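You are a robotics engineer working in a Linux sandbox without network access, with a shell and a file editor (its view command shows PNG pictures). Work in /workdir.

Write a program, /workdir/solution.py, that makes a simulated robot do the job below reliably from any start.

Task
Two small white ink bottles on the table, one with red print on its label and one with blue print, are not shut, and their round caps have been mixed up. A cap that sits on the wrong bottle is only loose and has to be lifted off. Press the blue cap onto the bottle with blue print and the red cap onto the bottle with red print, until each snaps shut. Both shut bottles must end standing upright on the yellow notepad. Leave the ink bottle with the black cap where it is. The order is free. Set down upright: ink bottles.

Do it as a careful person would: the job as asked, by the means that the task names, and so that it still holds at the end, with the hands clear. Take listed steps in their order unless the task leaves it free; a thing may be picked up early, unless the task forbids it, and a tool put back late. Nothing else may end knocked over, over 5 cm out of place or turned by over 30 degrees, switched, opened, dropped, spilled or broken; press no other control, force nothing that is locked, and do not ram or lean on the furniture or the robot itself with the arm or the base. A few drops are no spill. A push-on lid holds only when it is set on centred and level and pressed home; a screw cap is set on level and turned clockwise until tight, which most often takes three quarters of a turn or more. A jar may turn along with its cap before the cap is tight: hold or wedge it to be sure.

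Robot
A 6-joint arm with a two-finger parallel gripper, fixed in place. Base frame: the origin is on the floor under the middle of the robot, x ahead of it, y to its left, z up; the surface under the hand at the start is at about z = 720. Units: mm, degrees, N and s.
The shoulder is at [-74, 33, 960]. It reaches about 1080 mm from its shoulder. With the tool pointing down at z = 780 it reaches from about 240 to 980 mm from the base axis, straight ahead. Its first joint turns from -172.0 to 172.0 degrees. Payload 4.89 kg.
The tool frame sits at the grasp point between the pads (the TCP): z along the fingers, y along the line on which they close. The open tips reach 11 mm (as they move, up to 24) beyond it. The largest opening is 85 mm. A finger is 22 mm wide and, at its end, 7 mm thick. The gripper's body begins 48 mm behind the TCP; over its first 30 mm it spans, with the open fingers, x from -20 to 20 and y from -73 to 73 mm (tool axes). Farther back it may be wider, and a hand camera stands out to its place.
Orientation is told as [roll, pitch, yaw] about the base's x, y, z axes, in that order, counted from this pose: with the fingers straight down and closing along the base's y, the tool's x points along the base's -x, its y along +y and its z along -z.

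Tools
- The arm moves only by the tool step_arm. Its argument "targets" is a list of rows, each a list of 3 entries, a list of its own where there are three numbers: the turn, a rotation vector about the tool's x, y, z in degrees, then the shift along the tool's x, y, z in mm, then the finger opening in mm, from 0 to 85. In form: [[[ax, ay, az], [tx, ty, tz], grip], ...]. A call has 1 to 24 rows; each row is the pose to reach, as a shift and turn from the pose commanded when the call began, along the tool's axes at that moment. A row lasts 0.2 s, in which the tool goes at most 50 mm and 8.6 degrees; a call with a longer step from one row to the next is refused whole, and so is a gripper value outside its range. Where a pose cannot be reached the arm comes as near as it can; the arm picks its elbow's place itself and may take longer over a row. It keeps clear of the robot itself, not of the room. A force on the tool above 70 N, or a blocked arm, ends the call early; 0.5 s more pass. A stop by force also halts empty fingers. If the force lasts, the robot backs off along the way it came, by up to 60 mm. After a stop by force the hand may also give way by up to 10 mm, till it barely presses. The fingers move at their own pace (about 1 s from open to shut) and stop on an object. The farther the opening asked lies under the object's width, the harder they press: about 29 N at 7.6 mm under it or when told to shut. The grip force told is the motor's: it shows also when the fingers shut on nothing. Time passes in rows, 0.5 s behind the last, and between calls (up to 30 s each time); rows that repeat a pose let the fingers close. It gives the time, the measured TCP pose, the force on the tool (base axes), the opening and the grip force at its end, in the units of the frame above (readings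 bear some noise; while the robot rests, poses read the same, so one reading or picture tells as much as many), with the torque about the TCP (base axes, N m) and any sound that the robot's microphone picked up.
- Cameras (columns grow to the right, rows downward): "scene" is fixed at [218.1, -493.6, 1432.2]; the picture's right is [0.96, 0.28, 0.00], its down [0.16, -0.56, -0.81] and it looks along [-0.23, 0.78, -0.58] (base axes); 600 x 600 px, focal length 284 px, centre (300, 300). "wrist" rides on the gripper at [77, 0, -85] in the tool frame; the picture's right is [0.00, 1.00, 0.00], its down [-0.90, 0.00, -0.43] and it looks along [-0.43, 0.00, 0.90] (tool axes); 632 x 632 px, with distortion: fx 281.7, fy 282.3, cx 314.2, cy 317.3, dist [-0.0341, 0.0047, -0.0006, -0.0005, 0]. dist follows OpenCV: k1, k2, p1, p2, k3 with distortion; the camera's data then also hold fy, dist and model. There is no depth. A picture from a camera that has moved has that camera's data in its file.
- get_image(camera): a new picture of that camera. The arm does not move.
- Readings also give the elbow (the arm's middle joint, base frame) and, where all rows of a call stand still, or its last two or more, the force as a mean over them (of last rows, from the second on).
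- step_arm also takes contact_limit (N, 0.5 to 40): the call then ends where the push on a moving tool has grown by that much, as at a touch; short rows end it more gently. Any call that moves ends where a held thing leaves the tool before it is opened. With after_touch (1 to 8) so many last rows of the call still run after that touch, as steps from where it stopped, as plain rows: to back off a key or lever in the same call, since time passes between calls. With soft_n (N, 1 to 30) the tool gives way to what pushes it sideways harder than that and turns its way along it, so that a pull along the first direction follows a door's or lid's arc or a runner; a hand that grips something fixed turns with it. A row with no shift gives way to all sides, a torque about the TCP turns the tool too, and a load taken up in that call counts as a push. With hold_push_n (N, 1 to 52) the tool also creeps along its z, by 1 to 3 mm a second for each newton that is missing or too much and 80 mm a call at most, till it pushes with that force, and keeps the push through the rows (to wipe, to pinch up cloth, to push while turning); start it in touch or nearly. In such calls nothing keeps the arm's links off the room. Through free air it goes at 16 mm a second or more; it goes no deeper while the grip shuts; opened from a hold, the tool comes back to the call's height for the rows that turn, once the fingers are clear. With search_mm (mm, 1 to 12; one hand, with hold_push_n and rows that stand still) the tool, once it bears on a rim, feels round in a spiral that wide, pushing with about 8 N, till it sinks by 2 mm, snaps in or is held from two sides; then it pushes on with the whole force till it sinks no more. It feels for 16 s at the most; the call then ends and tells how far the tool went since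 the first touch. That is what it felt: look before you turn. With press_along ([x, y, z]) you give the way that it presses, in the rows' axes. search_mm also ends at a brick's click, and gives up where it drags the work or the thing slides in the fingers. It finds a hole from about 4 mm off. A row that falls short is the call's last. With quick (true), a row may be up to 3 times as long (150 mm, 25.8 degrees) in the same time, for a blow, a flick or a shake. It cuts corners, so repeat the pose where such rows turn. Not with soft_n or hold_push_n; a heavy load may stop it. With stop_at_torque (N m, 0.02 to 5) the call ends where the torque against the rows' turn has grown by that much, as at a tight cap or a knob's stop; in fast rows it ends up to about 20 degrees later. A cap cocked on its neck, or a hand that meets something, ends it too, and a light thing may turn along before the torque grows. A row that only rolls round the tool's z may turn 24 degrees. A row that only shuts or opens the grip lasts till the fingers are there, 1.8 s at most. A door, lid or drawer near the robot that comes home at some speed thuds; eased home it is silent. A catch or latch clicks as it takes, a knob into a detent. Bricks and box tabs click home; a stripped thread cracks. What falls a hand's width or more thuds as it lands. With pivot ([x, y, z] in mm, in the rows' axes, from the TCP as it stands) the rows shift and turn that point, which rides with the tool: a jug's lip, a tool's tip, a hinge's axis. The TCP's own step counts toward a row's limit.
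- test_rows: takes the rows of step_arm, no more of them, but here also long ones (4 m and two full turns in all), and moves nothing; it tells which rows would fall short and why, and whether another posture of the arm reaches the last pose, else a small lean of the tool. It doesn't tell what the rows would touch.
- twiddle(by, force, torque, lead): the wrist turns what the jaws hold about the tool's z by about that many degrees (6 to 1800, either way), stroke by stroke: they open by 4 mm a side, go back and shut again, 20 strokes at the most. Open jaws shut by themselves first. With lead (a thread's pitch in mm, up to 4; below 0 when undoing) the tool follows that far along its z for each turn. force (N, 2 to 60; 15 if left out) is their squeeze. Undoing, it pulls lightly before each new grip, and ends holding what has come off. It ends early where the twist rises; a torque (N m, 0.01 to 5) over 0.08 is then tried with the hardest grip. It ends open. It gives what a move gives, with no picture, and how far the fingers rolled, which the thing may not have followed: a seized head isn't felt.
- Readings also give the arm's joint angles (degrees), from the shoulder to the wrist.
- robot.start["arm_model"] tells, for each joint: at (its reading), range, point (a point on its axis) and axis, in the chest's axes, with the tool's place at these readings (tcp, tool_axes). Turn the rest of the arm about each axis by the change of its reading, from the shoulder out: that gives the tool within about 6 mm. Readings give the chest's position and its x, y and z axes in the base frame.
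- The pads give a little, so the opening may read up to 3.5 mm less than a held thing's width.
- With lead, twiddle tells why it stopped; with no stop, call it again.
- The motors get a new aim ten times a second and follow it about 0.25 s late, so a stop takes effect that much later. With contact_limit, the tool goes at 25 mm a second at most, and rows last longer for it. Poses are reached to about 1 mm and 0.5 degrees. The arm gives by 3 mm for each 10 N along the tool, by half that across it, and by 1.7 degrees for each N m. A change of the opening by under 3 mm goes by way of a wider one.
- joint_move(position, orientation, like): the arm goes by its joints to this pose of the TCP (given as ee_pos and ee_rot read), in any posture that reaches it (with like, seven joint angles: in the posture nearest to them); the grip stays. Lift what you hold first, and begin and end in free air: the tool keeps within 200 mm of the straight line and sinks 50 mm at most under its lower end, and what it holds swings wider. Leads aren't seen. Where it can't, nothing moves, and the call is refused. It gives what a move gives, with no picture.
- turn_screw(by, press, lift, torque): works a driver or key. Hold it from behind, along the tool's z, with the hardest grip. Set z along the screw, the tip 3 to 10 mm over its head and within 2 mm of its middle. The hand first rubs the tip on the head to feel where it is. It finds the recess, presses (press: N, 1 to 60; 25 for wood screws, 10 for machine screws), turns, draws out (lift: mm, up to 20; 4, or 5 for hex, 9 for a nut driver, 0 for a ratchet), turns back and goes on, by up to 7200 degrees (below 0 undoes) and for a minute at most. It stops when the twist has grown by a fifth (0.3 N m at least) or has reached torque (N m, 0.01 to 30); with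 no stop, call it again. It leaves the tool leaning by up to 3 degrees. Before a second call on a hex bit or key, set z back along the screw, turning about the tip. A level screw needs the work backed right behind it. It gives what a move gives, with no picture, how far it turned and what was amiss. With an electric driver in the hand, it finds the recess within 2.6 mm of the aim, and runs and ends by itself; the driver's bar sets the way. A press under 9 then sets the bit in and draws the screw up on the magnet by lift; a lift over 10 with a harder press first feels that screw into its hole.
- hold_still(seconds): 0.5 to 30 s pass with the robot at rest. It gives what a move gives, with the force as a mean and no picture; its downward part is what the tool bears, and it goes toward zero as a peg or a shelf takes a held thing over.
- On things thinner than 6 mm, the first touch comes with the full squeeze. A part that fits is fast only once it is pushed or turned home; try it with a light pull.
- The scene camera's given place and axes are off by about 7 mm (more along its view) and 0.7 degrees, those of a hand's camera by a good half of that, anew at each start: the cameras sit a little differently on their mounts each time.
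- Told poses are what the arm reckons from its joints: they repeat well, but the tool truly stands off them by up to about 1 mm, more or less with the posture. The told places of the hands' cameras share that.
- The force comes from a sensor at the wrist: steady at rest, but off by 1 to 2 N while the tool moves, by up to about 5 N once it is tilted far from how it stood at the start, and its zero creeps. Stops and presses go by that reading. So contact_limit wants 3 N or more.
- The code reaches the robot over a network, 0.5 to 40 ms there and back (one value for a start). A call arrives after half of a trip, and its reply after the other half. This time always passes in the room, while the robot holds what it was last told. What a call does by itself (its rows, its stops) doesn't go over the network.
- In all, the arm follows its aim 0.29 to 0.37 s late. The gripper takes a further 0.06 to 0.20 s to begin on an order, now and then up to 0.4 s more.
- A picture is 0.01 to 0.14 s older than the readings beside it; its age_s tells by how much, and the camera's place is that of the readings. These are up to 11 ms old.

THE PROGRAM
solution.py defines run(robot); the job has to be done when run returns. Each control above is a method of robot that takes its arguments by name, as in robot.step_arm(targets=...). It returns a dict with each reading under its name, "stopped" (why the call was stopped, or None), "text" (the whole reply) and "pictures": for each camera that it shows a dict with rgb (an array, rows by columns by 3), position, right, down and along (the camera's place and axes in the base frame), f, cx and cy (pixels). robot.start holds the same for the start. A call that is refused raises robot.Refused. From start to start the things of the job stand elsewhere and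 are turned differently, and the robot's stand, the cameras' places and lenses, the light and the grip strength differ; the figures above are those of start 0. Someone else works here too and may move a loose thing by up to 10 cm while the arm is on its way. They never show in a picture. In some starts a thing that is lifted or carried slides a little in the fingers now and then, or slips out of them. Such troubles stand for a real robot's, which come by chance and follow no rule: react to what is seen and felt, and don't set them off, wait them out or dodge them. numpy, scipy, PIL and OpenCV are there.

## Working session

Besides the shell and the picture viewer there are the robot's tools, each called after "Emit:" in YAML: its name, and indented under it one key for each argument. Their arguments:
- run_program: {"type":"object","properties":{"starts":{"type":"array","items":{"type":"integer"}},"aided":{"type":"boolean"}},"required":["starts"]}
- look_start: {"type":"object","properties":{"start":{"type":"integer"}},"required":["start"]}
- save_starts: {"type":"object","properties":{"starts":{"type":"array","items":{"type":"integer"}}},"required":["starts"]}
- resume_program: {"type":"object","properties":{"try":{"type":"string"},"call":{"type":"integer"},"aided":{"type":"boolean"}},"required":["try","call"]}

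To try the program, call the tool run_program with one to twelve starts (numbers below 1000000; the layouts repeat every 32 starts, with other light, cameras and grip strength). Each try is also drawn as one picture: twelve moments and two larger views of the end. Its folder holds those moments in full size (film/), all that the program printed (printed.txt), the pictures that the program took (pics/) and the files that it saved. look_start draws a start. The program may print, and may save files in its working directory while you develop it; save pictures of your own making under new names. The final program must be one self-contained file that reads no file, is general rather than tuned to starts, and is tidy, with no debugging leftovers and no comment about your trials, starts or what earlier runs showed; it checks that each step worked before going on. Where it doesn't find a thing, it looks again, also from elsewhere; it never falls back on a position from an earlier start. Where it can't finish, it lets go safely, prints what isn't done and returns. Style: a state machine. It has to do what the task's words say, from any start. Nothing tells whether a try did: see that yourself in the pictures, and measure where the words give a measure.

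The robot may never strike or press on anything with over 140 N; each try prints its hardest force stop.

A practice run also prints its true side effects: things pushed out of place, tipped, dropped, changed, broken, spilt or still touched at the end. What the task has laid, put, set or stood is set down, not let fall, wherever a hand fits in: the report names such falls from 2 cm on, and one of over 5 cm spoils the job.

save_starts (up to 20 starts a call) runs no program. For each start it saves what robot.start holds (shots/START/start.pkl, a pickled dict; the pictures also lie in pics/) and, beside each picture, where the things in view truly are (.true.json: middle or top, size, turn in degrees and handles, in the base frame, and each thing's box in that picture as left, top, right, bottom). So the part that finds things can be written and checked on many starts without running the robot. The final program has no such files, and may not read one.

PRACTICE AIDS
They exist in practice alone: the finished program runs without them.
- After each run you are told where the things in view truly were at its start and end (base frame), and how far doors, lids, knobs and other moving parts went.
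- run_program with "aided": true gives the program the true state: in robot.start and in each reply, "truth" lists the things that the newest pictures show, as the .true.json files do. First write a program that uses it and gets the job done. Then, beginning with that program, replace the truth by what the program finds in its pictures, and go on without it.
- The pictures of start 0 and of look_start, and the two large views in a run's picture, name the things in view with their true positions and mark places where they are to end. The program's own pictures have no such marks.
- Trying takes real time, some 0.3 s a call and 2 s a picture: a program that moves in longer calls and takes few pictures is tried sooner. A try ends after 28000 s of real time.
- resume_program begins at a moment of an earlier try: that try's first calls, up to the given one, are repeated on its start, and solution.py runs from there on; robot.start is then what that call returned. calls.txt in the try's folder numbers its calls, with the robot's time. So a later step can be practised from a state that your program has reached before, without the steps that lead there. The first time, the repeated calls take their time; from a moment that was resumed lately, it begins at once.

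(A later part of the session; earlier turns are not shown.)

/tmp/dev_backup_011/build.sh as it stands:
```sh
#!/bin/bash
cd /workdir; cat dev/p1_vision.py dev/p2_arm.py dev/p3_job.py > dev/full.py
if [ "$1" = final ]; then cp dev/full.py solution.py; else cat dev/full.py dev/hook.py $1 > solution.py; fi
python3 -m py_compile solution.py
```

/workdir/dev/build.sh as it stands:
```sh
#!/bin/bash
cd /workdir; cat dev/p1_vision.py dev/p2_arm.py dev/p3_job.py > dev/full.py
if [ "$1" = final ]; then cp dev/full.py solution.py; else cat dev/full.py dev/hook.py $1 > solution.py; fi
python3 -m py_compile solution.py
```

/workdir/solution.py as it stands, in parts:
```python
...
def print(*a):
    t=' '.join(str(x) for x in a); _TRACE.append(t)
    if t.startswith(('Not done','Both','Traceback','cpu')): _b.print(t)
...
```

Emit:
run_program:
  starts: [12,5,27,18]
  aided: true

```text
start 12: the program ran to its end; ended at 557 s after 352 calls; force stops 0; side effects: none; picture: runs/030_start12/film.png
truly, at the start (base frame, mm): ink refill pot middle [436.0, 485.0, 748.0], turned 94.0 degrees; ink refill pot middle [513.0, 231.0, 748.0], turned -45.0 degrees; test log pad middle [631.0, 565.0, 724.0], turned -104.0 degrees; refill pot cap middle [669.0, 89.0, 772.0], turned -45.0 degrees; refill pot cap middle [513.0, 231.0, 772.0], turned -45.0 degrees; ink refill pot middle [669.0, 89.0, 748.0], turned -45.0 degrees; refill pot cap middle [686.0, 262.0, 727.0], turned -45.0 degrees
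truly, at the end (base frame, mm): ink refill pot middle [650.0, 467.0, 756.0], turned 146.0 degrees; ink refill pot middle [573.0, 458.0, 756.0], turned 52.0 degrees; test log pad middle [622.0, 466.0, 724.0], turned -105.0 degrees; refill pot cap middle [573.0, 458.0, 780.0], turned 56.0 degrees; refill pot cap middle [650.0, 467.0, 780.0], turned 32.0 degrees; marker cap middle [764.0, 644.0, 846.0], turned 1.0 degrees; marker cap middle [782.0, 646.0, 848.0], turned -4.0 degrees; marker cap middle [774.0, 662.0, 848.0], turned -24.0 degrees; marker cap middle [793.0, 659.0, 848.0], turned -116.0 degrees; marker middle [759.0, 661.0, 794.0], turned 1.0 degrees; marker middle [775.0, 659.0, 794.0], turned -4.0 degrees; marker middle [770.0, 675.0, 795.0], turned -24.0 degrees; pen cup middle [770.0, 671.0, 773.0], turned -45.0 degrees; paper strip middle [463.0, 712.0, 724.0], its own corners [[325.0, 639.0, 720.0], [392.0, 574.0, 738.0], [600.0, 786.0, 733.0], [532.0, 852.0, 720.0]], 100% lying open; ruler middle [281.0, 550.0, 721.0], turned -43.0 degrees; refill pot cap middle [669.0, 89.0, 772.0], turned -45.0 degrees
Both bottles are shut and stand on the notepad.
cpu 31 visits {'survey': 7, 'calibrate': 1, 'plan': 13, 'take_cap': 2, 'set_cap': 2, 'press_cap': 2, 'take_bottle': 4, 'carry_bottle': 4, 'recover': 2, 'raise_bottle': 4, 'verify': 1}

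start 5: the program ran to its end; ended at 500 s after 344 calls; force stops 0; side effects: none; picture: runs/030_start5/film.png
truly, at the start (base frame, mm): ink refill pot middle [148.0, 925.0, 748.0], turned 94.0 degrees; ink refill pot middle [250.0, 761.0, 748.0], turned 0.0 degrees; test log pad middle [323.0, 935.0, 724.0], turned 127.0 degrees; refill pot cap middle [460.0, 771.0, 772.0], turned 0.0 degrees; ink refill pot middle [460.0, 771.0, 748.0], turned 0.0 degrees; refill pot cap middle [350.0, 770.0, 727.0], turned 0.0 degrees
truly, at the end (base frame, mm): ink refill pot middle [263.0, 935.0, 756.0], turned 87.0 degrees; ink refill pot middle [307.0, 873.0, 756.0], turned 84.0 degrees; test log pad middle [323.0, 935.0, 724.0], turned 127.0 degrees; refill pot cap middle [263.0, 935.0, 780.0], turned 2.0 degrees; refill pot cap middle [307.0, 873.0, 780.0], turned 89.0 degrees; marker cap middle [147.0, 1110.0, 848.0], turned 41.0 degrees; marker cap middle [135.0, 1096.0, 846.0], turned 46.0 degrees; marker cap middle [145.0, 1126.0, 848.0], turned -71.0 degrees; marker cap middle [130.0, 1115.0, 848.0], turned 21.0 degrees; refill pot cap middle [460.0, 771.0, 772.0], turned 0.0 degrees; ink refill pot middle [460.0, 771.0, 748.0], turned 0.0 degrees; marker middle [133.0, 1114.0, 794.0], turned 41.0 degrees; marker middle [120.0, 1104.0, 794.0], turned 46.0 degrees; marker middle [132.0, 1132.0, 795.0], turned -71.0 degrees; pen cup middle [121.0, 1119.0, 773.0], turned 0.0 degrees
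Both bottles are shut and stand on the notepad.
cpu 34 visits {'survey': 6, 'calibrate': 1, 'plan': 11, 'take_cap': 2, 'set_cap': 2, 'press_cap': 2, 'take_bottle': 4, 'carry_bottle': 4, 'recover': 2, 'raise_bottle': 2, 'verify': 1}

start 27: the program ran to its end; ended at 516 s after 344 calls; force stops 0; side effects: none; picture: runs/030_start27/film.png
truly, at the start (base frame, mm): ink refill pot middle [150.0, 505.0, 748.0], turned 0.0 degrees; ink refill pot middle [300.0, 505.0, 748.0], turned 0.0 degrees; test log pad middle [241.0, 812.0, 724.0], turned 32.0 degrees; refill pot cap middle [510.0, 515.0, 772.0], turned 0.0 degrees; ink refill pot middle [510.0, 515.0, 748.0], turned 0.0 degrees; refill pot cap middle [300.0, 505.0, 772.0], turned 0.0 degrees
truly, at the end (base frame, mm): ink refill pot middle [286.0, 834.0, 756.0], turned 114.0 degrees; ink refill pot middle [358.0, 809.0, 756.0], turned 105.0 degrees; test log pad middle [318.0, 866.0, 724.0], turned 31.0 degrees; refill pot cap middle [286.0, 834.0, 780.0], turned 125.0 degrees; refill pot cap middle [358.0, 809.0, 780.0], turned 104.0 degrees; marker cap middle [185.0, 1046.0, 846.0], turned 46.0 degrees; marker cap middle [197.0, 1060.0, 848.0], turned 41.0 degrees; marker cap middle [180.0, 1065.0, 848.0], turned 21.0 degrees; marker cap middle [195.0, 1076.0, 848.0], turned -71.0 degrees; marker middle [183.0, 1064.0, 794.0], turned 41.0 degrees; marker middle [170.0, 1054.0, 794.0], turned 46.0 degrees; pen cup middle [171.0, 1069.0, 773.0], turned 0.0 degrees; refill pot cap middle [510.0, 515.0, 772.0], turned 0.0 degrees
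Both bottles are shut and stand on the notepad.
cpu 32 visits {'survey': 6, 'calibrate': 1, 'plan': 11, 'take_cap': 2, 'set_cap': 2, 'press_cap': 2, 'take_bottle': 4, 'carry_bottle': 4, 'recover': 2, 'raise_bottle': 2, 'verify': 1}

start 18: the program ran to its end; ended at 678 s after 439 calls; force stops 0; side effects: none; picture: runs/030_start18/film.png
truly, at the start (base frame, mm): ink refill pot middle [102.0, 797.0, 748.0], turned 39.0 degrees; ink refill pot middle [250.0, 756.0, 748.0], turned 0.0 degrees; test log pad middle [79.0, 931.0, 724.0], turned 98.0 degrees; ruler middle [-140.0, 688.0, 721.0], turned 2.0 degrees
truly, at the end (base frame, mm): ink refill pot middle [113.0, 899.0, 756.0], turned 138.0 degrees; ink refill pot middle [38.0, 889.0, 756.0], turned 33.0 degrees; test log pad middle [79.0, 931.0, 724.0], turned 98.0 degrees; marker cap middle [135.0, 1096.0, 846.0], turned 46.0 degrees; refill pot cap middle [113.0, 899.0, 780.0], turned 110.0 degrees; refill pot cap middle [38.0, 889.0, 780.0], turned 38.0 degrees; marker cap middle [147.0, 1110.0, 848.0], turned 41.0 degrees; marker cap middle [130.0, 1115.0, 848.0], turned 21.0 degrees; marker cap middle [145.0, 1126.0, 848.0], turned -71.0 degrees; marker middle [120.0, 1104.0, 794.0], turned 46.0 degrees; marker middle [118.0, 1121.0, 795.0], turned 21.0 degrees; pen cup middle [121.0, 1119.0, 773.0], turned 0.0 degrees; paper strip middle [-126.0, 931.0, 724.0], its own corners [[-172.0, 782.0, 720.0], [-79.0, 783.0, 738.0], [-82.0, 1080.0, 733.0], [-176.0, 1079.0, 720.0]], 100% lying open
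Both bottles are shut and stand on the notepad.
cpu 51 visits {'survey': 9, 'calibrate': 1, 'plan': 13, 'take_cap': 2, 'set_cap': 2, 'press_cap': 2, 'take_bottle': 4, 'carry_bottle': 4, 'recover': 2, 'raise_bottle': 4, 'verify': 1}
```

```bash
cd /workdir && dev/build.sh final && cp solution.py dev/final_v3.py && wc -l solution.py && awk 'length>100' solution.py; python3 - <<'E'
import ast,re
src=open('/workdir/solution.py').read(); t=ast.parse(src)
names=set()
for n in ast.walk(t):
    if isinstance(n,(ast.FunctionDef,ast.ClassDef)): names.add(n.name)
    if isinstance(n,ast.Assign):
        for x in ast.walk(n):
            if isinstance(x,ast.Name) and isinstance(x.ctx,ast.Store): names.add(x.id)
            if isinstance(x,ast.Attribute) and isinstance(x.ctx,ast.Store): names.add(x.attr)
    if isinstance(n,(ast.Import,ast.ImportFrom)): names|={a.asname or a.name for a in n.names}
    if isinstance(n,ast.arg): names.add(n.arg)
print([n for n in names if len(re.findall(r'\b'+n+r'\b',src))<2])
print(re.findall(r'.*(?:open\(|truth|print\(|trial[s]\b|start \d).*',src))
E
```

```text
1597 solution.py
[]
['                print(f"{state}: {trouble}")', '        print("Both bottles are shut and stand on the notepad.")', '        print("Not done: " + ("; ".join(self.unfinished()) or "the last check") + ".")']
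```

Emit:
run_program:
  starts: [10016,10051,10086,10121,10156,10191,10226,10261,10296,10331,10366,10401]

```text
start 10016: the program ran to its end; ended at 283 s after 211 calls; force stops 0; side effects: none; picture: runs/031_start10016/film.png
truly, at the start (base frame, mm): ink refill pot middle [137.0, 565.0, 748.0], turned -46.0 degrees; ink refill pot middle [200.0, 480.0, 748.0], turned 0.0 degrees; test log pad middle [198.0, 796.0, 724.0], turned -79.0 degrees; refill pot cap middle [200.0, 480.0, 772.0], turned 0.0 degrees; ruler middle [-190.0, 588.0, 721.0], turned 2.0 degrees
truly, at the end (base frame, mm): ink refill pot middle [229.0, 780.0, 756.0], turned -60.0 degrees; ink refill pot middle [153.0, 792.0, 756.0], turned 39.0 degrees; test log pad middle [198.0, 796.0, 724.0], turned -79.0 degrees; refill pot cap middle [153.0, 792.0, 780.0], turned 38.0 degrees; refill pot cap middle [229.0, 780.0, 780.0], turned -7.0 degrees; marker cap middle [85.0, 996.0, 846.0], turned 46.0 degrees; marker cap middle [97.0, 1010.0, 848.0], turned 41.0 degrees; marker cap middle [80.0, 1015.0, 848.0], turned 21.0 degrees; marker cap middle [95.0, 1026.0, 848.0], turned -71.0 degrees; marker middle [83.0, 1014.0, 794.0], turned 41.0 degrees; pen cup middle [71.0, 1019.0, 773.0], turned 0.0 degrees; refill pot cap middle [410.0, 490.0, 772.0], turned 0.0 degrees; ink refill pot middle [410.0, 490.0, 748.0], turned 0.0 degrees; paper strip middle [-176.0, 831.0, 724.0], its own corners [[-222.0, 682.0, 720.0], [-129.0, 683.0, 738.0], [-132.0, 980.0, 733.0], [-226.0, 979.0, 720.0]], 100% lying open
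carry_bottle: a move was stopped (stopped in row 8: the held thing left the tool; the commanded pose is now the measured one)
Both bottles are shut and stand on the notepad.

start 10051: the program ran to its end; ended at 257 s after 194 calls; force stops 0; side effects: none; picture: runs/031_start10051/film.png
truly, at the start (base frame, mm): ink refill pot middle [96.0, 591.0, 748.0], turned -23.0 degrees; ink refill pot middle [200.0, 551.0, 748.0], turned 0.0 degrees; test log pad middle [73.0, 822.0, 724.0], turned -179.0 degrees; ruler middle [-190.0, 588.0, 721.0], turned 2.0 degrees
truly, at the end (base frame, mm): ink refill pot middle [90.0, 859.0, 756.0], turned -22.0 degrees; ink refill pot middle [54.0, 790.0, 756.0], turned 5.0 degrees; test log pad middle [73.0, 822.0, 724.0], turned -179.0 degrees; refill pot cap middle [54.0, 790.0, 780.0], turned 9.0 degrees; refill pot cap middle [90.0, 859.0, 780.0], turned 12.0 degrees; marker cap middle [85.0, 996.0, 846.0], turned 46.0 degrees; marker cap middle [97.0, 1010.0, 848.0], turned 41.0 degrees; marker cap middle [80.0, 1015.0, 848.0], turned 21.0 degrees; marker cap middle [95.0, 1026.0, 848.0], turned -71.0 degrees; marker middle [70.0, 1004.0, 794.0], turned 46.0 degrees; marker middle [83.0, 1014.0, 794.0], turned 41.0 degrees; marker middle [68.0, 1021.0, 795.0], turned 21.0 degrees; pen cup middle [71.0, 1019.0, 773.0], turned 0.0 degrees; paper strip middle [-176.0, 831.0, 724.0], its own corners [[-222.0, 682.0, 720.0], [-129.0, 683.0, 738.0], [-132.0, 980.0, 733.0], [-226.0, 979.0, 720.0]], 100% lying open; ruler middle [-190.0, 588.0, 721.0], turned 2.0 degrees
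carry_bottle: a move was stopped (stopped in row 10: the held thing left the tool; the commanded pose is now the measured one)
Both bottles are shut and stand on the notepad.

start 10086: the program ran to its end; ended at 219 s after 165 calls; force stops 0; side effects: none; picture: runs/031_start10086/film.png
truly, at the start (base frame, mm): ink refill pot middle [198.0, 834.0, 748.0], turned -90.0 degrees; ink refill pot middle [371.0, 650.0, 748.0], turned 0.0 degrees; test log pad middle [384.0, 903.0, 724.0], turned 58.0 degrees; ruler middle [-90.0, 638.0, 721.0], turned 2.0 degrees; marker cap middle [-368.0, 628.0, 732.0], turned -92.0 degrees; marker cap middle [-368.0, 691.0, 732.0], turned 92.0 degrees; marker middle [-417.0, 658.0, 731.0], turned 88.0 degrees; marker middle [-423.0, 628.0, 731.0], turned -92.0 degrees
truly, at the end (base frame, mm): ink refill pot middle [357.0, 873.0, 756.0], turned -100.0 degrees; ink refill pot middle [418.0, 829.0, 756.0], turned 16.0 degrees; test log pad middle [384.0, 903.0, 724.0], turned 58.0 degrees; refill pot cap middle [357.0, 873.0, 780.0], turned 6.0 degrees; refill pot cap middle [418.0, 829.0, 780.0], turned 14.0 degrees; marker cap middle [197.0, 1060.0, 848.0], turned 41.0 degrees; marker cap middle [185.0, 1046.0, 846.0], turned 46.0 degrees; marker cap middle [195.0, 1076.0, 848.0], turned -71.0 degrees; marker cap middle [180.0, 1065.0, 848.0], turned 21.0 degrees; marker middle [183.0, 1064.0, 794.0], turned 41.0 degrees; marker middle [170.0, 1054.0, 794.0], turned 46.0 degrees; marker middle [182.0, 1082.0, 795.0], turned -71.0 degrees; pen cup middle [171.0, 1069.0, 773.0], turned 0.0 degrees; refill pot cap middle [581.0, 660.0, 772.0], turned 0.0 degrees; ink refill pot middle [581.0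, 660.0, 748.0], turned 0.0 degrees
Both bottles are shut and stand on the notepad.

start 10121: the program ran to its end; ended at 240 s after 180 calls; force stops 0; side effects: none; picture: runs/031_start10121/film.png
truly, at the start (base frame, mm): ink refill pot middle [108.0, 796.0, 748.0], turned 73.0 degrees; ink refill pot middle [264.0, 700.0, 748.0], turned 0.0 degrees; test log pad middle [371.0, 961.0, 724.0], turned -145.0 degrees; ruler middle [-90.0, 688.0, 721.0], turned 2.0 degrees; refill pot cap middle [264.0, 700.0, 772.0], turned 0.0 degrees
truly, at the end (base frame, mm): ink refill pot middle [330.0, 963.0, 756.0], turned 61.0 degrees; ink refill pot middle [364.0, 891.0, 756.0], turned -2.0 degrees; test log pad middle [371.0, 961.0, 724.0], turned -145.0 degrees; refill pot cap middle [364.0, 891.0, 780.0], turned -5.0 degrees; refill pot cap middle [330.0, 963.0, 780.0], turned -1.0 degrees; marker cap middle [185.0, 1096.0, 846.0], turned 46.0 degrees; marker cap middle [197.0, 1110.0, 848.0], turned 41.0 degrees; marker cap middle [195.0, 1126.0, 848.0], turned -71.0 degrees; marker cap middle [180.0, 1115.0, 848.0], turned 21.0 degrees; marker middle [183.0, 1114.0, 794.0], turned 41.0 degrees; marker middle [170.0, 1104.0, 794.0], turned 46.0 degrees; refill pot cap middle [474.0, 710.0, 772.0], turned 0.0 degrees; marker middle [168.0, 1121.0, 795.0], turned 21.0 degrees; pen cup middle [171.0, 1119.0, 773.0], turned 0.0 degrees; ink refill pot middle [474.0, 710.0, 748.0], turned 0.0 degrees
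Both bottles are shut and stand on the notepad.

start 10156: the program ran to its end; ended at 233 s after 167 calls; force stops 0; side effects: none; picture: runs/031_start10156/film.png
truly, at the start (base frame, mm): ink refill pot middle [436.0, 485.0, 748.0], turned 94.0 degrees; ink refill pot middle [513.0, 231.0, 748.0], turned -45.0 degrees; test log pad middle [631.0, 565.0, 724.0], turned -104.0 degrees; refill pot cap middle [669.0, 89.0, 772.0], turned -45.0 degrees; ink refill pot middle [669.0, 89.0, 748.0], turned -45.0 degrees; refill pot cap middle [513.0, 231.0, 772.0], turned -45.0 degrees; refill pot cap middle [686.0, 262.0, 727.0], turned -45.0 degrees
truly, at the end (base frame, mm): ink refill pot middle [651.0, 541.0, 756.0], turned 85.0 degrees; ink refill pot middle [592.0, 587.0, 756.0], turned 6.0 degrees; test log pad middle [631.0, 565.0, 724.0], turned -104.0 degrees; refill pot cap middle [592.0, 587.0, 780.0], turned 10.0 degrees; refill pot cap middle [651.0, 541.0, 780.0], turned -30.0 degrees; marker cap middle [764.0, 644.0, 846.0], turned 1.0 degrees; marker cap middle [782.0, 646.0, 848.0], turned -4.0 degrees; marker cap middle [774.0, 662.0, 848.0], turned -24.0 degrees; marker cap middle [793.0, 659.0, 848.0], turned -116.0 degrees; marker middle [759.0, 661.0, 794.0], turned 1.0 degrees; marker middle [775.0, 659.0, 794.0], turned -4.0 degrees; marker middle [770.0, 675.0, 795.0], turned -24.0 degrees; pen cup middle [770.0, 671.0, 773.0], turned -45.0 degrees; paper strip middle [463.0, 712.0, 724.0], its own corners [[325.0, 639.0, 720.0], [392.0, 574.0, 738.0], [600.0, 786.0, 733.0], [532.0, 852.0, 720.0]], 100% lying open; ruler middle [281.0, 550.0, 721.0], turned -43.0 degrees; edge clip middle [550.0, 915.0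, 711.0], turned -45.0 degrees
Both bottles are shut and stand on the notepad.

start 10191: the program ran to its end; ended at 245 s after 183 calls; force stops 0; side effects: none; picture: runs/031_start10191/film.png
truly, at the start (base frame, mm): ink refill pot middle [607.0, 663.0, 748.0], turned 19.0 degrees; ink refill pot middle [667.0, 314.0, 748.0], turned -45.0 degrees; test log pad middle [845.0, 408.0, 724.0], turned -68.0 degrees
truly, at the end (base frame, mm): ink refill pot middle [835.0, 378.0, 756.0], turned -6.0 degrees; ink refill pot middle [766.0, 410.0, 756.0], turned -43.0 degrees; test log pad middle [845.0, 408.0, 724.0], turned -68.0 degrees; refill pot cap middle [835.0, 378.0, 780.0], turned -47.0 degrees; refill pot cap middle [766.0, 410.0, 780.0], turned -37.0 degrees; marker cap middle [835.0, 644.0, 846.0], turned 1.0 degrees; marker cap middle [853.0, 646.0, 848.0], turned -4.0 degrees; marker cap middle [863.0, 659.0, 848.0], turned -116.0 degrees; marker cap middle [845.0, 662.0, 848.0], turned -24.0 degrees; refill pot cap middle [823.0, 173.0, 772.0], turned -45.0 degrees; ink refill pot middle [823.0, 173.0, 748.0], turned -45.0 degrees; marker middle [846.0, 659.0, 794.0], turned -4.0 degrees; marker middle [829.0, 661.0, 794.0], turned 1.0 degrees; marker middle [858.0, 672.0, 795.0], turned -116.0 degrees; pen cup middle [840.0, 671.0, 773.0], turned -45.0 degrees
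Both bottles are shut and stand on the notepad.

start 10226: the program ran to its end; ended at 223 s after 163 calls; force stops 0; side effects: none; picture: runs/031_start10226/film.png
truly, at the start (base frame, mm): ink refill pot middle [102.0, 797.0, 748.0], turned 39.0 degrees; ink refill pot middle [250.0, 756.0, 748.0], turned 0.0 degrees; test log pad middle [79.0, 931.0, 724.0], turned 98.0 degrees; ruler middle [-140.0, 688.0, 721.0], turned 2.0 degrees
truly, at the end (base frame, mm): ink refill pot middle [114.0, 895.0, 756.0], turned 38.0 degrees; ink refill pot middle [36.0, 878.0, 756.0], turned 16.0 degrees; test log pad middle [79.0, 931.0, 724.0], turned 98.0 degrees; marker cap middle [135.0, 1096.0, 846.0], turned 46.0 degrees; refill pot cap middle [114.0, 895.0, 780.0], turned 11.0 degrees; marker cap middle [147.0, 1110.0, 848.0], turned 41.0 degrees; marker cap middle [130.0, 1115.0, 848.0], turned 21.0 degrees; refill pot cap middle [36.0, 878.0, 780.0], turned 22.0 degrees; marker cap middle [145.0, 1126.0, 848.0], turned -71.0 degrees; marker middle [120.0, 1104.0, 794.0], turned 46.0 degrees; marker middle [118.0, 1121.0, 795.0], turned 21.0 degrees; pen cup middle [121.0, 1119.0, 773.0], turned 0.0 degrees; paper strip middle [-126.0, 931.0, 724.0], its own corners [[-172.0, 782.0, 720.0], [-79.0, 783.0, 738.0], [-82.0, 1080.0, 733.0], [-176.0, 1079.0, 720.0]], 100% lying open; ruler middle [-140.0, 688.0, 721.0], turned 2.0 degrees
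Both bottles are shut and stand on the notepad.

start 10261: the program ran to its end; ended at 224 s after 167 calls; force stops 0; side effects: none; picture: runs/031_start10261/film.png
truly, at the start (base frame, mm): ink refill pot middle [84.0, 714.0, 748.0], turned -146.0 degrees; ink refill pot middle [300.0, 589.0, 748.0], turned 0.0 degrees; test log pad middle [333.0, 890.0, 724.0], turned -63.0 degrees; marker cap middle [-368.0, 628.0, 732.0], turned -92.0 degrees; marker cap middle [-368.0, 691.0, 732.0], turned 92.0 degrees; ruler middle [-90.0, 638.0, 721.0], turned 2.0 degrees; marker middle [-417.0, 658.0, 731.0], turned 88.0 degrees; marker middle [-423.0, 628.0, 731.0], turned -92.0 degrees; tray of untested markers middle [-420.0, 675.0, 727.0], turned 0.0 degrees; marker middle [-423.0, 691.0, 731.0], turned 92.0 degrees; marker cap middle [-472.0, 658.0, 732.0], turned 88.0 degrees; paper strip middle [-76.0, 881.0, 724.0], its own corners [[-122.0, 732.0, 720.0], [-29.0, 733.0, 738.0], [-32.0, 1030.0, 733.0], [-126.0, 1029.0, 720.0]], 100% lying open
truly, at the end (base frame, mm): ink refill pot middle [349.0, 874.0, 756.0], turned -163.0 degrees; ink refill pot middle [292.0, 824.0, 756.0], turned 6.0 degrees; test log pad middle [333.0, 890.0, 724.0], turned -63.0 degrees; refill pot cap middle [349.0, 874.0, 780.0], turned 3.0 degrees; refill pot cap middle [292.0, 824.0, 780.0], turned 9.0 degrees; marker cap middle [185.0, 1046.0, 846.0], turned 46.0 degrees; marker cap middle [197.0, 1060.0, 848.0], turned 41.0 degrees; marker cap middle [195.0, 1076.0, 848.0], turned -71.0 degrees; marker cap middle [180.0, 1065.0, 848.0], turned 21.0 degrees; marker middle [183.0, 1064.0, 794.0], turned 41.0 degrees; marker middle [170.0, 1054.0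, 794.0], turned 46.0 degrees; pen cup middle [171.0, 1069.0, 773.0], turned 0.0 degrees; refill pot cap middle [510.0, 599.0, 772.0], turned 0.0 degrees; ink refill pot middle [510.0, 599.0, 748.0], turned 0.0 degrees
Both bottles are shut and stand on the notepad.

start 10296: the program ran to its end; ended at 229 s after 172 calls; force stops 0; side effects: none; picture: runs/031_start10296/film.png
truly, at the start (base frame, mm): ink refill pot middle [659.0, 379.0, 748.0], turned 156.0 degrees; ink refill pot middle [738.0, 314.0, 748.0], turned -45.0 degrees; test log pad middle [1017.0, 394.0, 724.0], turned 143.0 degrees; refill pot cap middle [738.0, 314.0, 772.0], turned -45.0 degrees; refill pot cap middle [894.0, 173.0, 772.0], turned -45.0 degrees; refill pot cap middle [827.0, 262.0, 727.0], turned -45.0 degrees; ink refill pot middle [894.0, 173.0, 748.0], turned -45.0 degrees
truly, at the end (base frame, mm): ink refill pot middle [1015.0, 333.0, 756.0], turned 142.0 degrees; ink refill pot middle [952.0, 381.0, 756.0], turned -46.0 degrees; test log pad middle [1017.0, 394.0, 724.0], turned 143.0 degrees; refill pot cap middle [952.0, 381.0, 780.0], turned -41.0 degrees; refill pot cap middle [1015.0, 333.0, 780.0], turned -51.0 degrees; marker cap middle [923.0, 646.0, 848.0], turned -4.0 degrees; marker cap middle [906.0, 644.0, 846.0], turned 1.0 degrees; refill pot cap middle [894.0, 173.0, 772.0], turned -45.0 degrees; marker cap middle [934.0, 659.0, 848.0], turned -116.0 degrees; marker cap middle [915.0, 662.0, 848.0], turned -24.0 degrees; ink refill pot middle [894.0, 173.0, 748.0], turned -45.0 degrees; marker middle [917.0, 659.0, 794.0], turned -4.0 degrees; marker middle [900.0, 661.0, 794.0], turned 1.0 degrees; marker middle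 [929.0, 672.0, 795.0], turned -116.0 degrees; pen cup middle [911.0, 671.0, 773.0], turned -45.0 degrees
Both bottles are shut and stand on the notepad.

start 10331: the program ran to its end; ended at 219 s after 165 calls; force stops 0; side effects: none; picture: runs/031_start10331/film.png
truly, at the start (base frame, mm): ink refill pot middle [150.0, 505.0, 748.0], turned 0.0 degrees; ink refill pot middle [300.0, 505.0, 748.0], turned 0.0 degrees; test log pad middle [241.0, 812.0, 724.0], turned 32.0 degrees; refill pot cap middle [300.0, 505.0, 772.0], turned 0.0 degrees; refill pot cap middle [510.0, 515.0, 772.0], turned 0.0 degrees; ink refill pot middle [510.0, 515.0, 748.0], turned 0.0 degrees
truly, at the end (base frame, mm): ink refill pot middle [208.0, 819.0, 756.0], turned -1.0 degrees; ink refill pot middle [275.0, 780.0, 756.0], turned 25.0 degrees; test log pad middle [241.0, 812.0, 724.0], turned 32.0 degrees; refill pot cap middle [275.0, 780.0, 780.0], turned 24.0 degrees; refill pot cap middle [208.0, 819.0, 780.0], turned 12.0 degrees; marker cap middle [185.0, 1046.0, 846.0], turned 46.0 degrees; marker cap middle [197.0, 1060.0, 848.0], turned 41.0 degrees; marker cap middle [180.0, 1065.0, 848.0], turned 21.0 degrees; marker cap middle [195.0, 1076.0, 848.0], turned -71.0 degrees; marker middle [170.0, 1054.0, 794.0], turned 46.0 degrees; marker middle [183.0, 1064.0, 794.0], turned 41.0 degrees; marker middle [168.0, 1071.0, 795.0], turned 21.0 degrees; pen cup middle [171.0, 1069.0, 773.0], turned 0.0 degrees; paper strip middle [-76.0, 881.0, 724.0], its own corners [[-122.0, 732.0, 720.0], [-29.0, 733.0, 738.0], [-32.0, 1030.0, 733.0], [-126.0, 1029.0, 720.0]], 100% lying open; refill pot cap middle [510.0, 515.0, 772.0], turned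 0.0 degrees; ruler middle [-90.0, 638.0, 721.0], turned 2.0 degrees
Both bottles are shut and stand on the notepad.

start 10366: the program ran to its end; ended at 235 s after 172 calls; force stops 0; side effects: none; picture: runs/031_start10366/film.png
truly, at the start (base frame, mm): ink refill pot middle [254.0, 619.0, 748.0], turned 116.0 degrees; ink refill pot middle [300.0, 496.0, 748.0], turned 0.0 degrees; test log pad middle [207.0, 864.0, 724.0], turned -170.0 degrees; refill pot cap middle [300.0, 496.0, 772.0], turned 0.0 degrees; refill pot cap middle [510.0, 506.0, 772.0], turned 0.0 degrees; ink refill pot middle [510.0, 506.0, 748.0], turned 0.0 degrees; refill pot cap middle [400.0, 720.0, 727.0], turned 0.0 degrees; ruler middle [-90.0, 638.0, 721.0], turned 2.0 degrees
truly, at the end (base frame, mm): ink refill pot middle [178.0, 846.0, 756.0], turned 126.0 degrees; ink refill pot middle [252.0, 824.0, 756.0], turned 42.0 degrees; test log pad middle [207.0, 864.0, 724.0], turned -170.0 degrees; refill pot cap middle [178.0, 846.0, 780.0], turned 18.0 degrees; refill pot cap middle [252.0, 824.0, 780.0], turned 41.0 degrees; marker cap middle [185.0, 1046.0, 846.0], turned 46.0 degrees; marker cap middle [197.0, 1060.0, 848.0], turned 41.0 degrees; marker cap middle [180.0, 1065.0, 848.0], turned 21.0 degrees; marker cap middle [195.0, 1076.0, 848.0], turned -71.0 degrees; marker middle [170.0, 1054.0, 794.0], turned 46.0 degrees; marker middle [183.0, 1064.0, 794.0], turned 41.0 degrees; marker middle [168.0, 1071.0, 795.0], turned 21.0 degrees; pen cup middle [171.0, 1069.0, 773.0], turned 0.0 degrees; paper strip middle [-76.0, 881.0, 724.0], its own corners [[-122.0, 732.0, 720.0], [-29.0, 733.0, 738.0], [-32.0, 1030.0, 733.0],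 [-126.0, 1029.0, 720.0]], 100% lying open
Both bottles are shut and stand on the notepad.

start 10401: the program ran to its end; ended at 220 s after 160 calls; force stops 0; side effects: none; picture: runs/031_start10401/film.png
truly, at the start (base frame, mm): ink refill pot middle [75.0, 595.0, 748.0], turned -11.0 degrees; ink refill pot middle [250.0, 541.0, 748.0], turned 0.0 degrees; test log pad middle [117.0, 862.0, 724.0], turned -82.0 degrees; refill pot cap middle [250.0, 541.0, 772.0], turned 0.0 degrees; refill pot cap middle [460.0, 551.0, 772.0], turned 0.0 degrees; ink refill pot middle [460.0, 551.0, 748.0], turned 0.0 degrees; refill pot cap middle [350.0, 670.0, 727.0], turned 0.0 degrees
truly, at the end (base frame, mm): ink refill pot middle [146.0, 844.0, 756.0], turned -16.0 degrees; ink refill pot middle [70.0, 847.0, 756.0], turned 47.0 degrees; test log pad middle [117.0, 862.0, 724.0], turned -82.0 degrees; refill pot cap middle [70.0, 847.0, 780.0], turned 45.0 degrees; refill pot cap middle [146.0, 844.0, 780.0], turned 12.0 degrees; marker cap middle [135.0, 996.0, 846.0], turned 46.0 degrees; marker cap middle [147.0, 1010.0, 848.0], turned 41.0 degrees; marker cap middle [130.0, 1015.0, 848.0], turned 21.0 degrees; marker cap middle [145.0, 1026.0, 848.0], turned -71.0 degrees; marker middle [120.0, 1004.0, 794.0], turned 46.0 degrees; marker middle [133.0, 1014.0, 794.0], turned 41.0 degrees; marker middle [118.0, 1021.0, 795.0], turned 21.0 degrees; pen cup middle [121.0, 1019.0, 773.0], turned 0.0 degrees; paper strip middle [-126.0, 831.0, 724.0], its own corners [[-172.0, 682.0, 720.0], [-79.0, 683.0, 738.0], [-82.0, 980.0, 733.0], [-176.0, 979.0, 720.0]], 100% lying open; ruler middle [-140.0, 588.0, 721.0], turned 2.0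 degrees; edge clip middle [-208.0, 1036.0, 711.0], turned 0.0 degrees
Both bottles are shut and stand on the notepad.
```

```bash
cd /workdir && cmp solution.py dev/final_v3.py && echo same; cat dev/ends.py; python3 dev/ends.py 031; for d in runs/031_*; do echo "$d: $(cat $d/printed.txt | cut -c1-90 | tr '\n' '|')"; done
```

```text
same
import sys,glob,cv2,numpy as np
ims=[]
for d in sorted(glob.glob(f'/workdir/runs/{sys.argv[1]}*'),key=lambda d:int(d.split('start')[1])):
    f=sorted(glob.glob(d+'/pics/*_wrist.png'))[-2]
    im=cv2.imread(f)[150:450,166:466]; im=np.clip(im*(200/np.percentile(im,90)),0,255).astype(np.uint8)
    im=cv2.resize(im,None,fx=1.5,fy=1.5,interpolation=cv2.INTER_CUBIC)
    cv2.putText(im,d.split('_')[-1],(5,20),0,.7,(0,0,255),2); ims.append(im)
while len(ims)%4: ims.append(ims[0]*0)
cv2.imwrite('/tmp/a.png',np.vstack([np.hstack(ims[i:i+4]) for i in range(0,len(ims),4)]))
runs/031_start10016: carry_bottle: a move was stopped (stopped in row 8: the held thing left the tool; the comm|Both bottles are shut and stand on the notepad.|
runs/031_start10051: carry_bottle: a move was stopped (stopped in row 10: the held thing left the tool; the com|Both bottles are shut and stand on the notepad.|
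runs/031_start10086: Both bottles are shut and stand on the notepad.|
runs/031_start10121: Both bottles are shut and stand on the notepad.|
runs/031_start10156: Both bottles are shut and stand on the notepad.|
runs/031_start10191: Both bottles are shut and stand on the notepad.|
runs/031_start10226: Both bottles are shut and stand on the notepad.|
runs/031_start10261: Both bottles are shut and stand on the notepad.|
runs/031_start10296: Both bottles are shut and stand on the notepad.|
runs/031_start10331: Both bottles are shut and stand on the notepad.|
runs/031_start10366: Both bottles are shut and stand on the notepad.|
runs/031_start10401: Both bottles are shut and stand on the notepad.|
```

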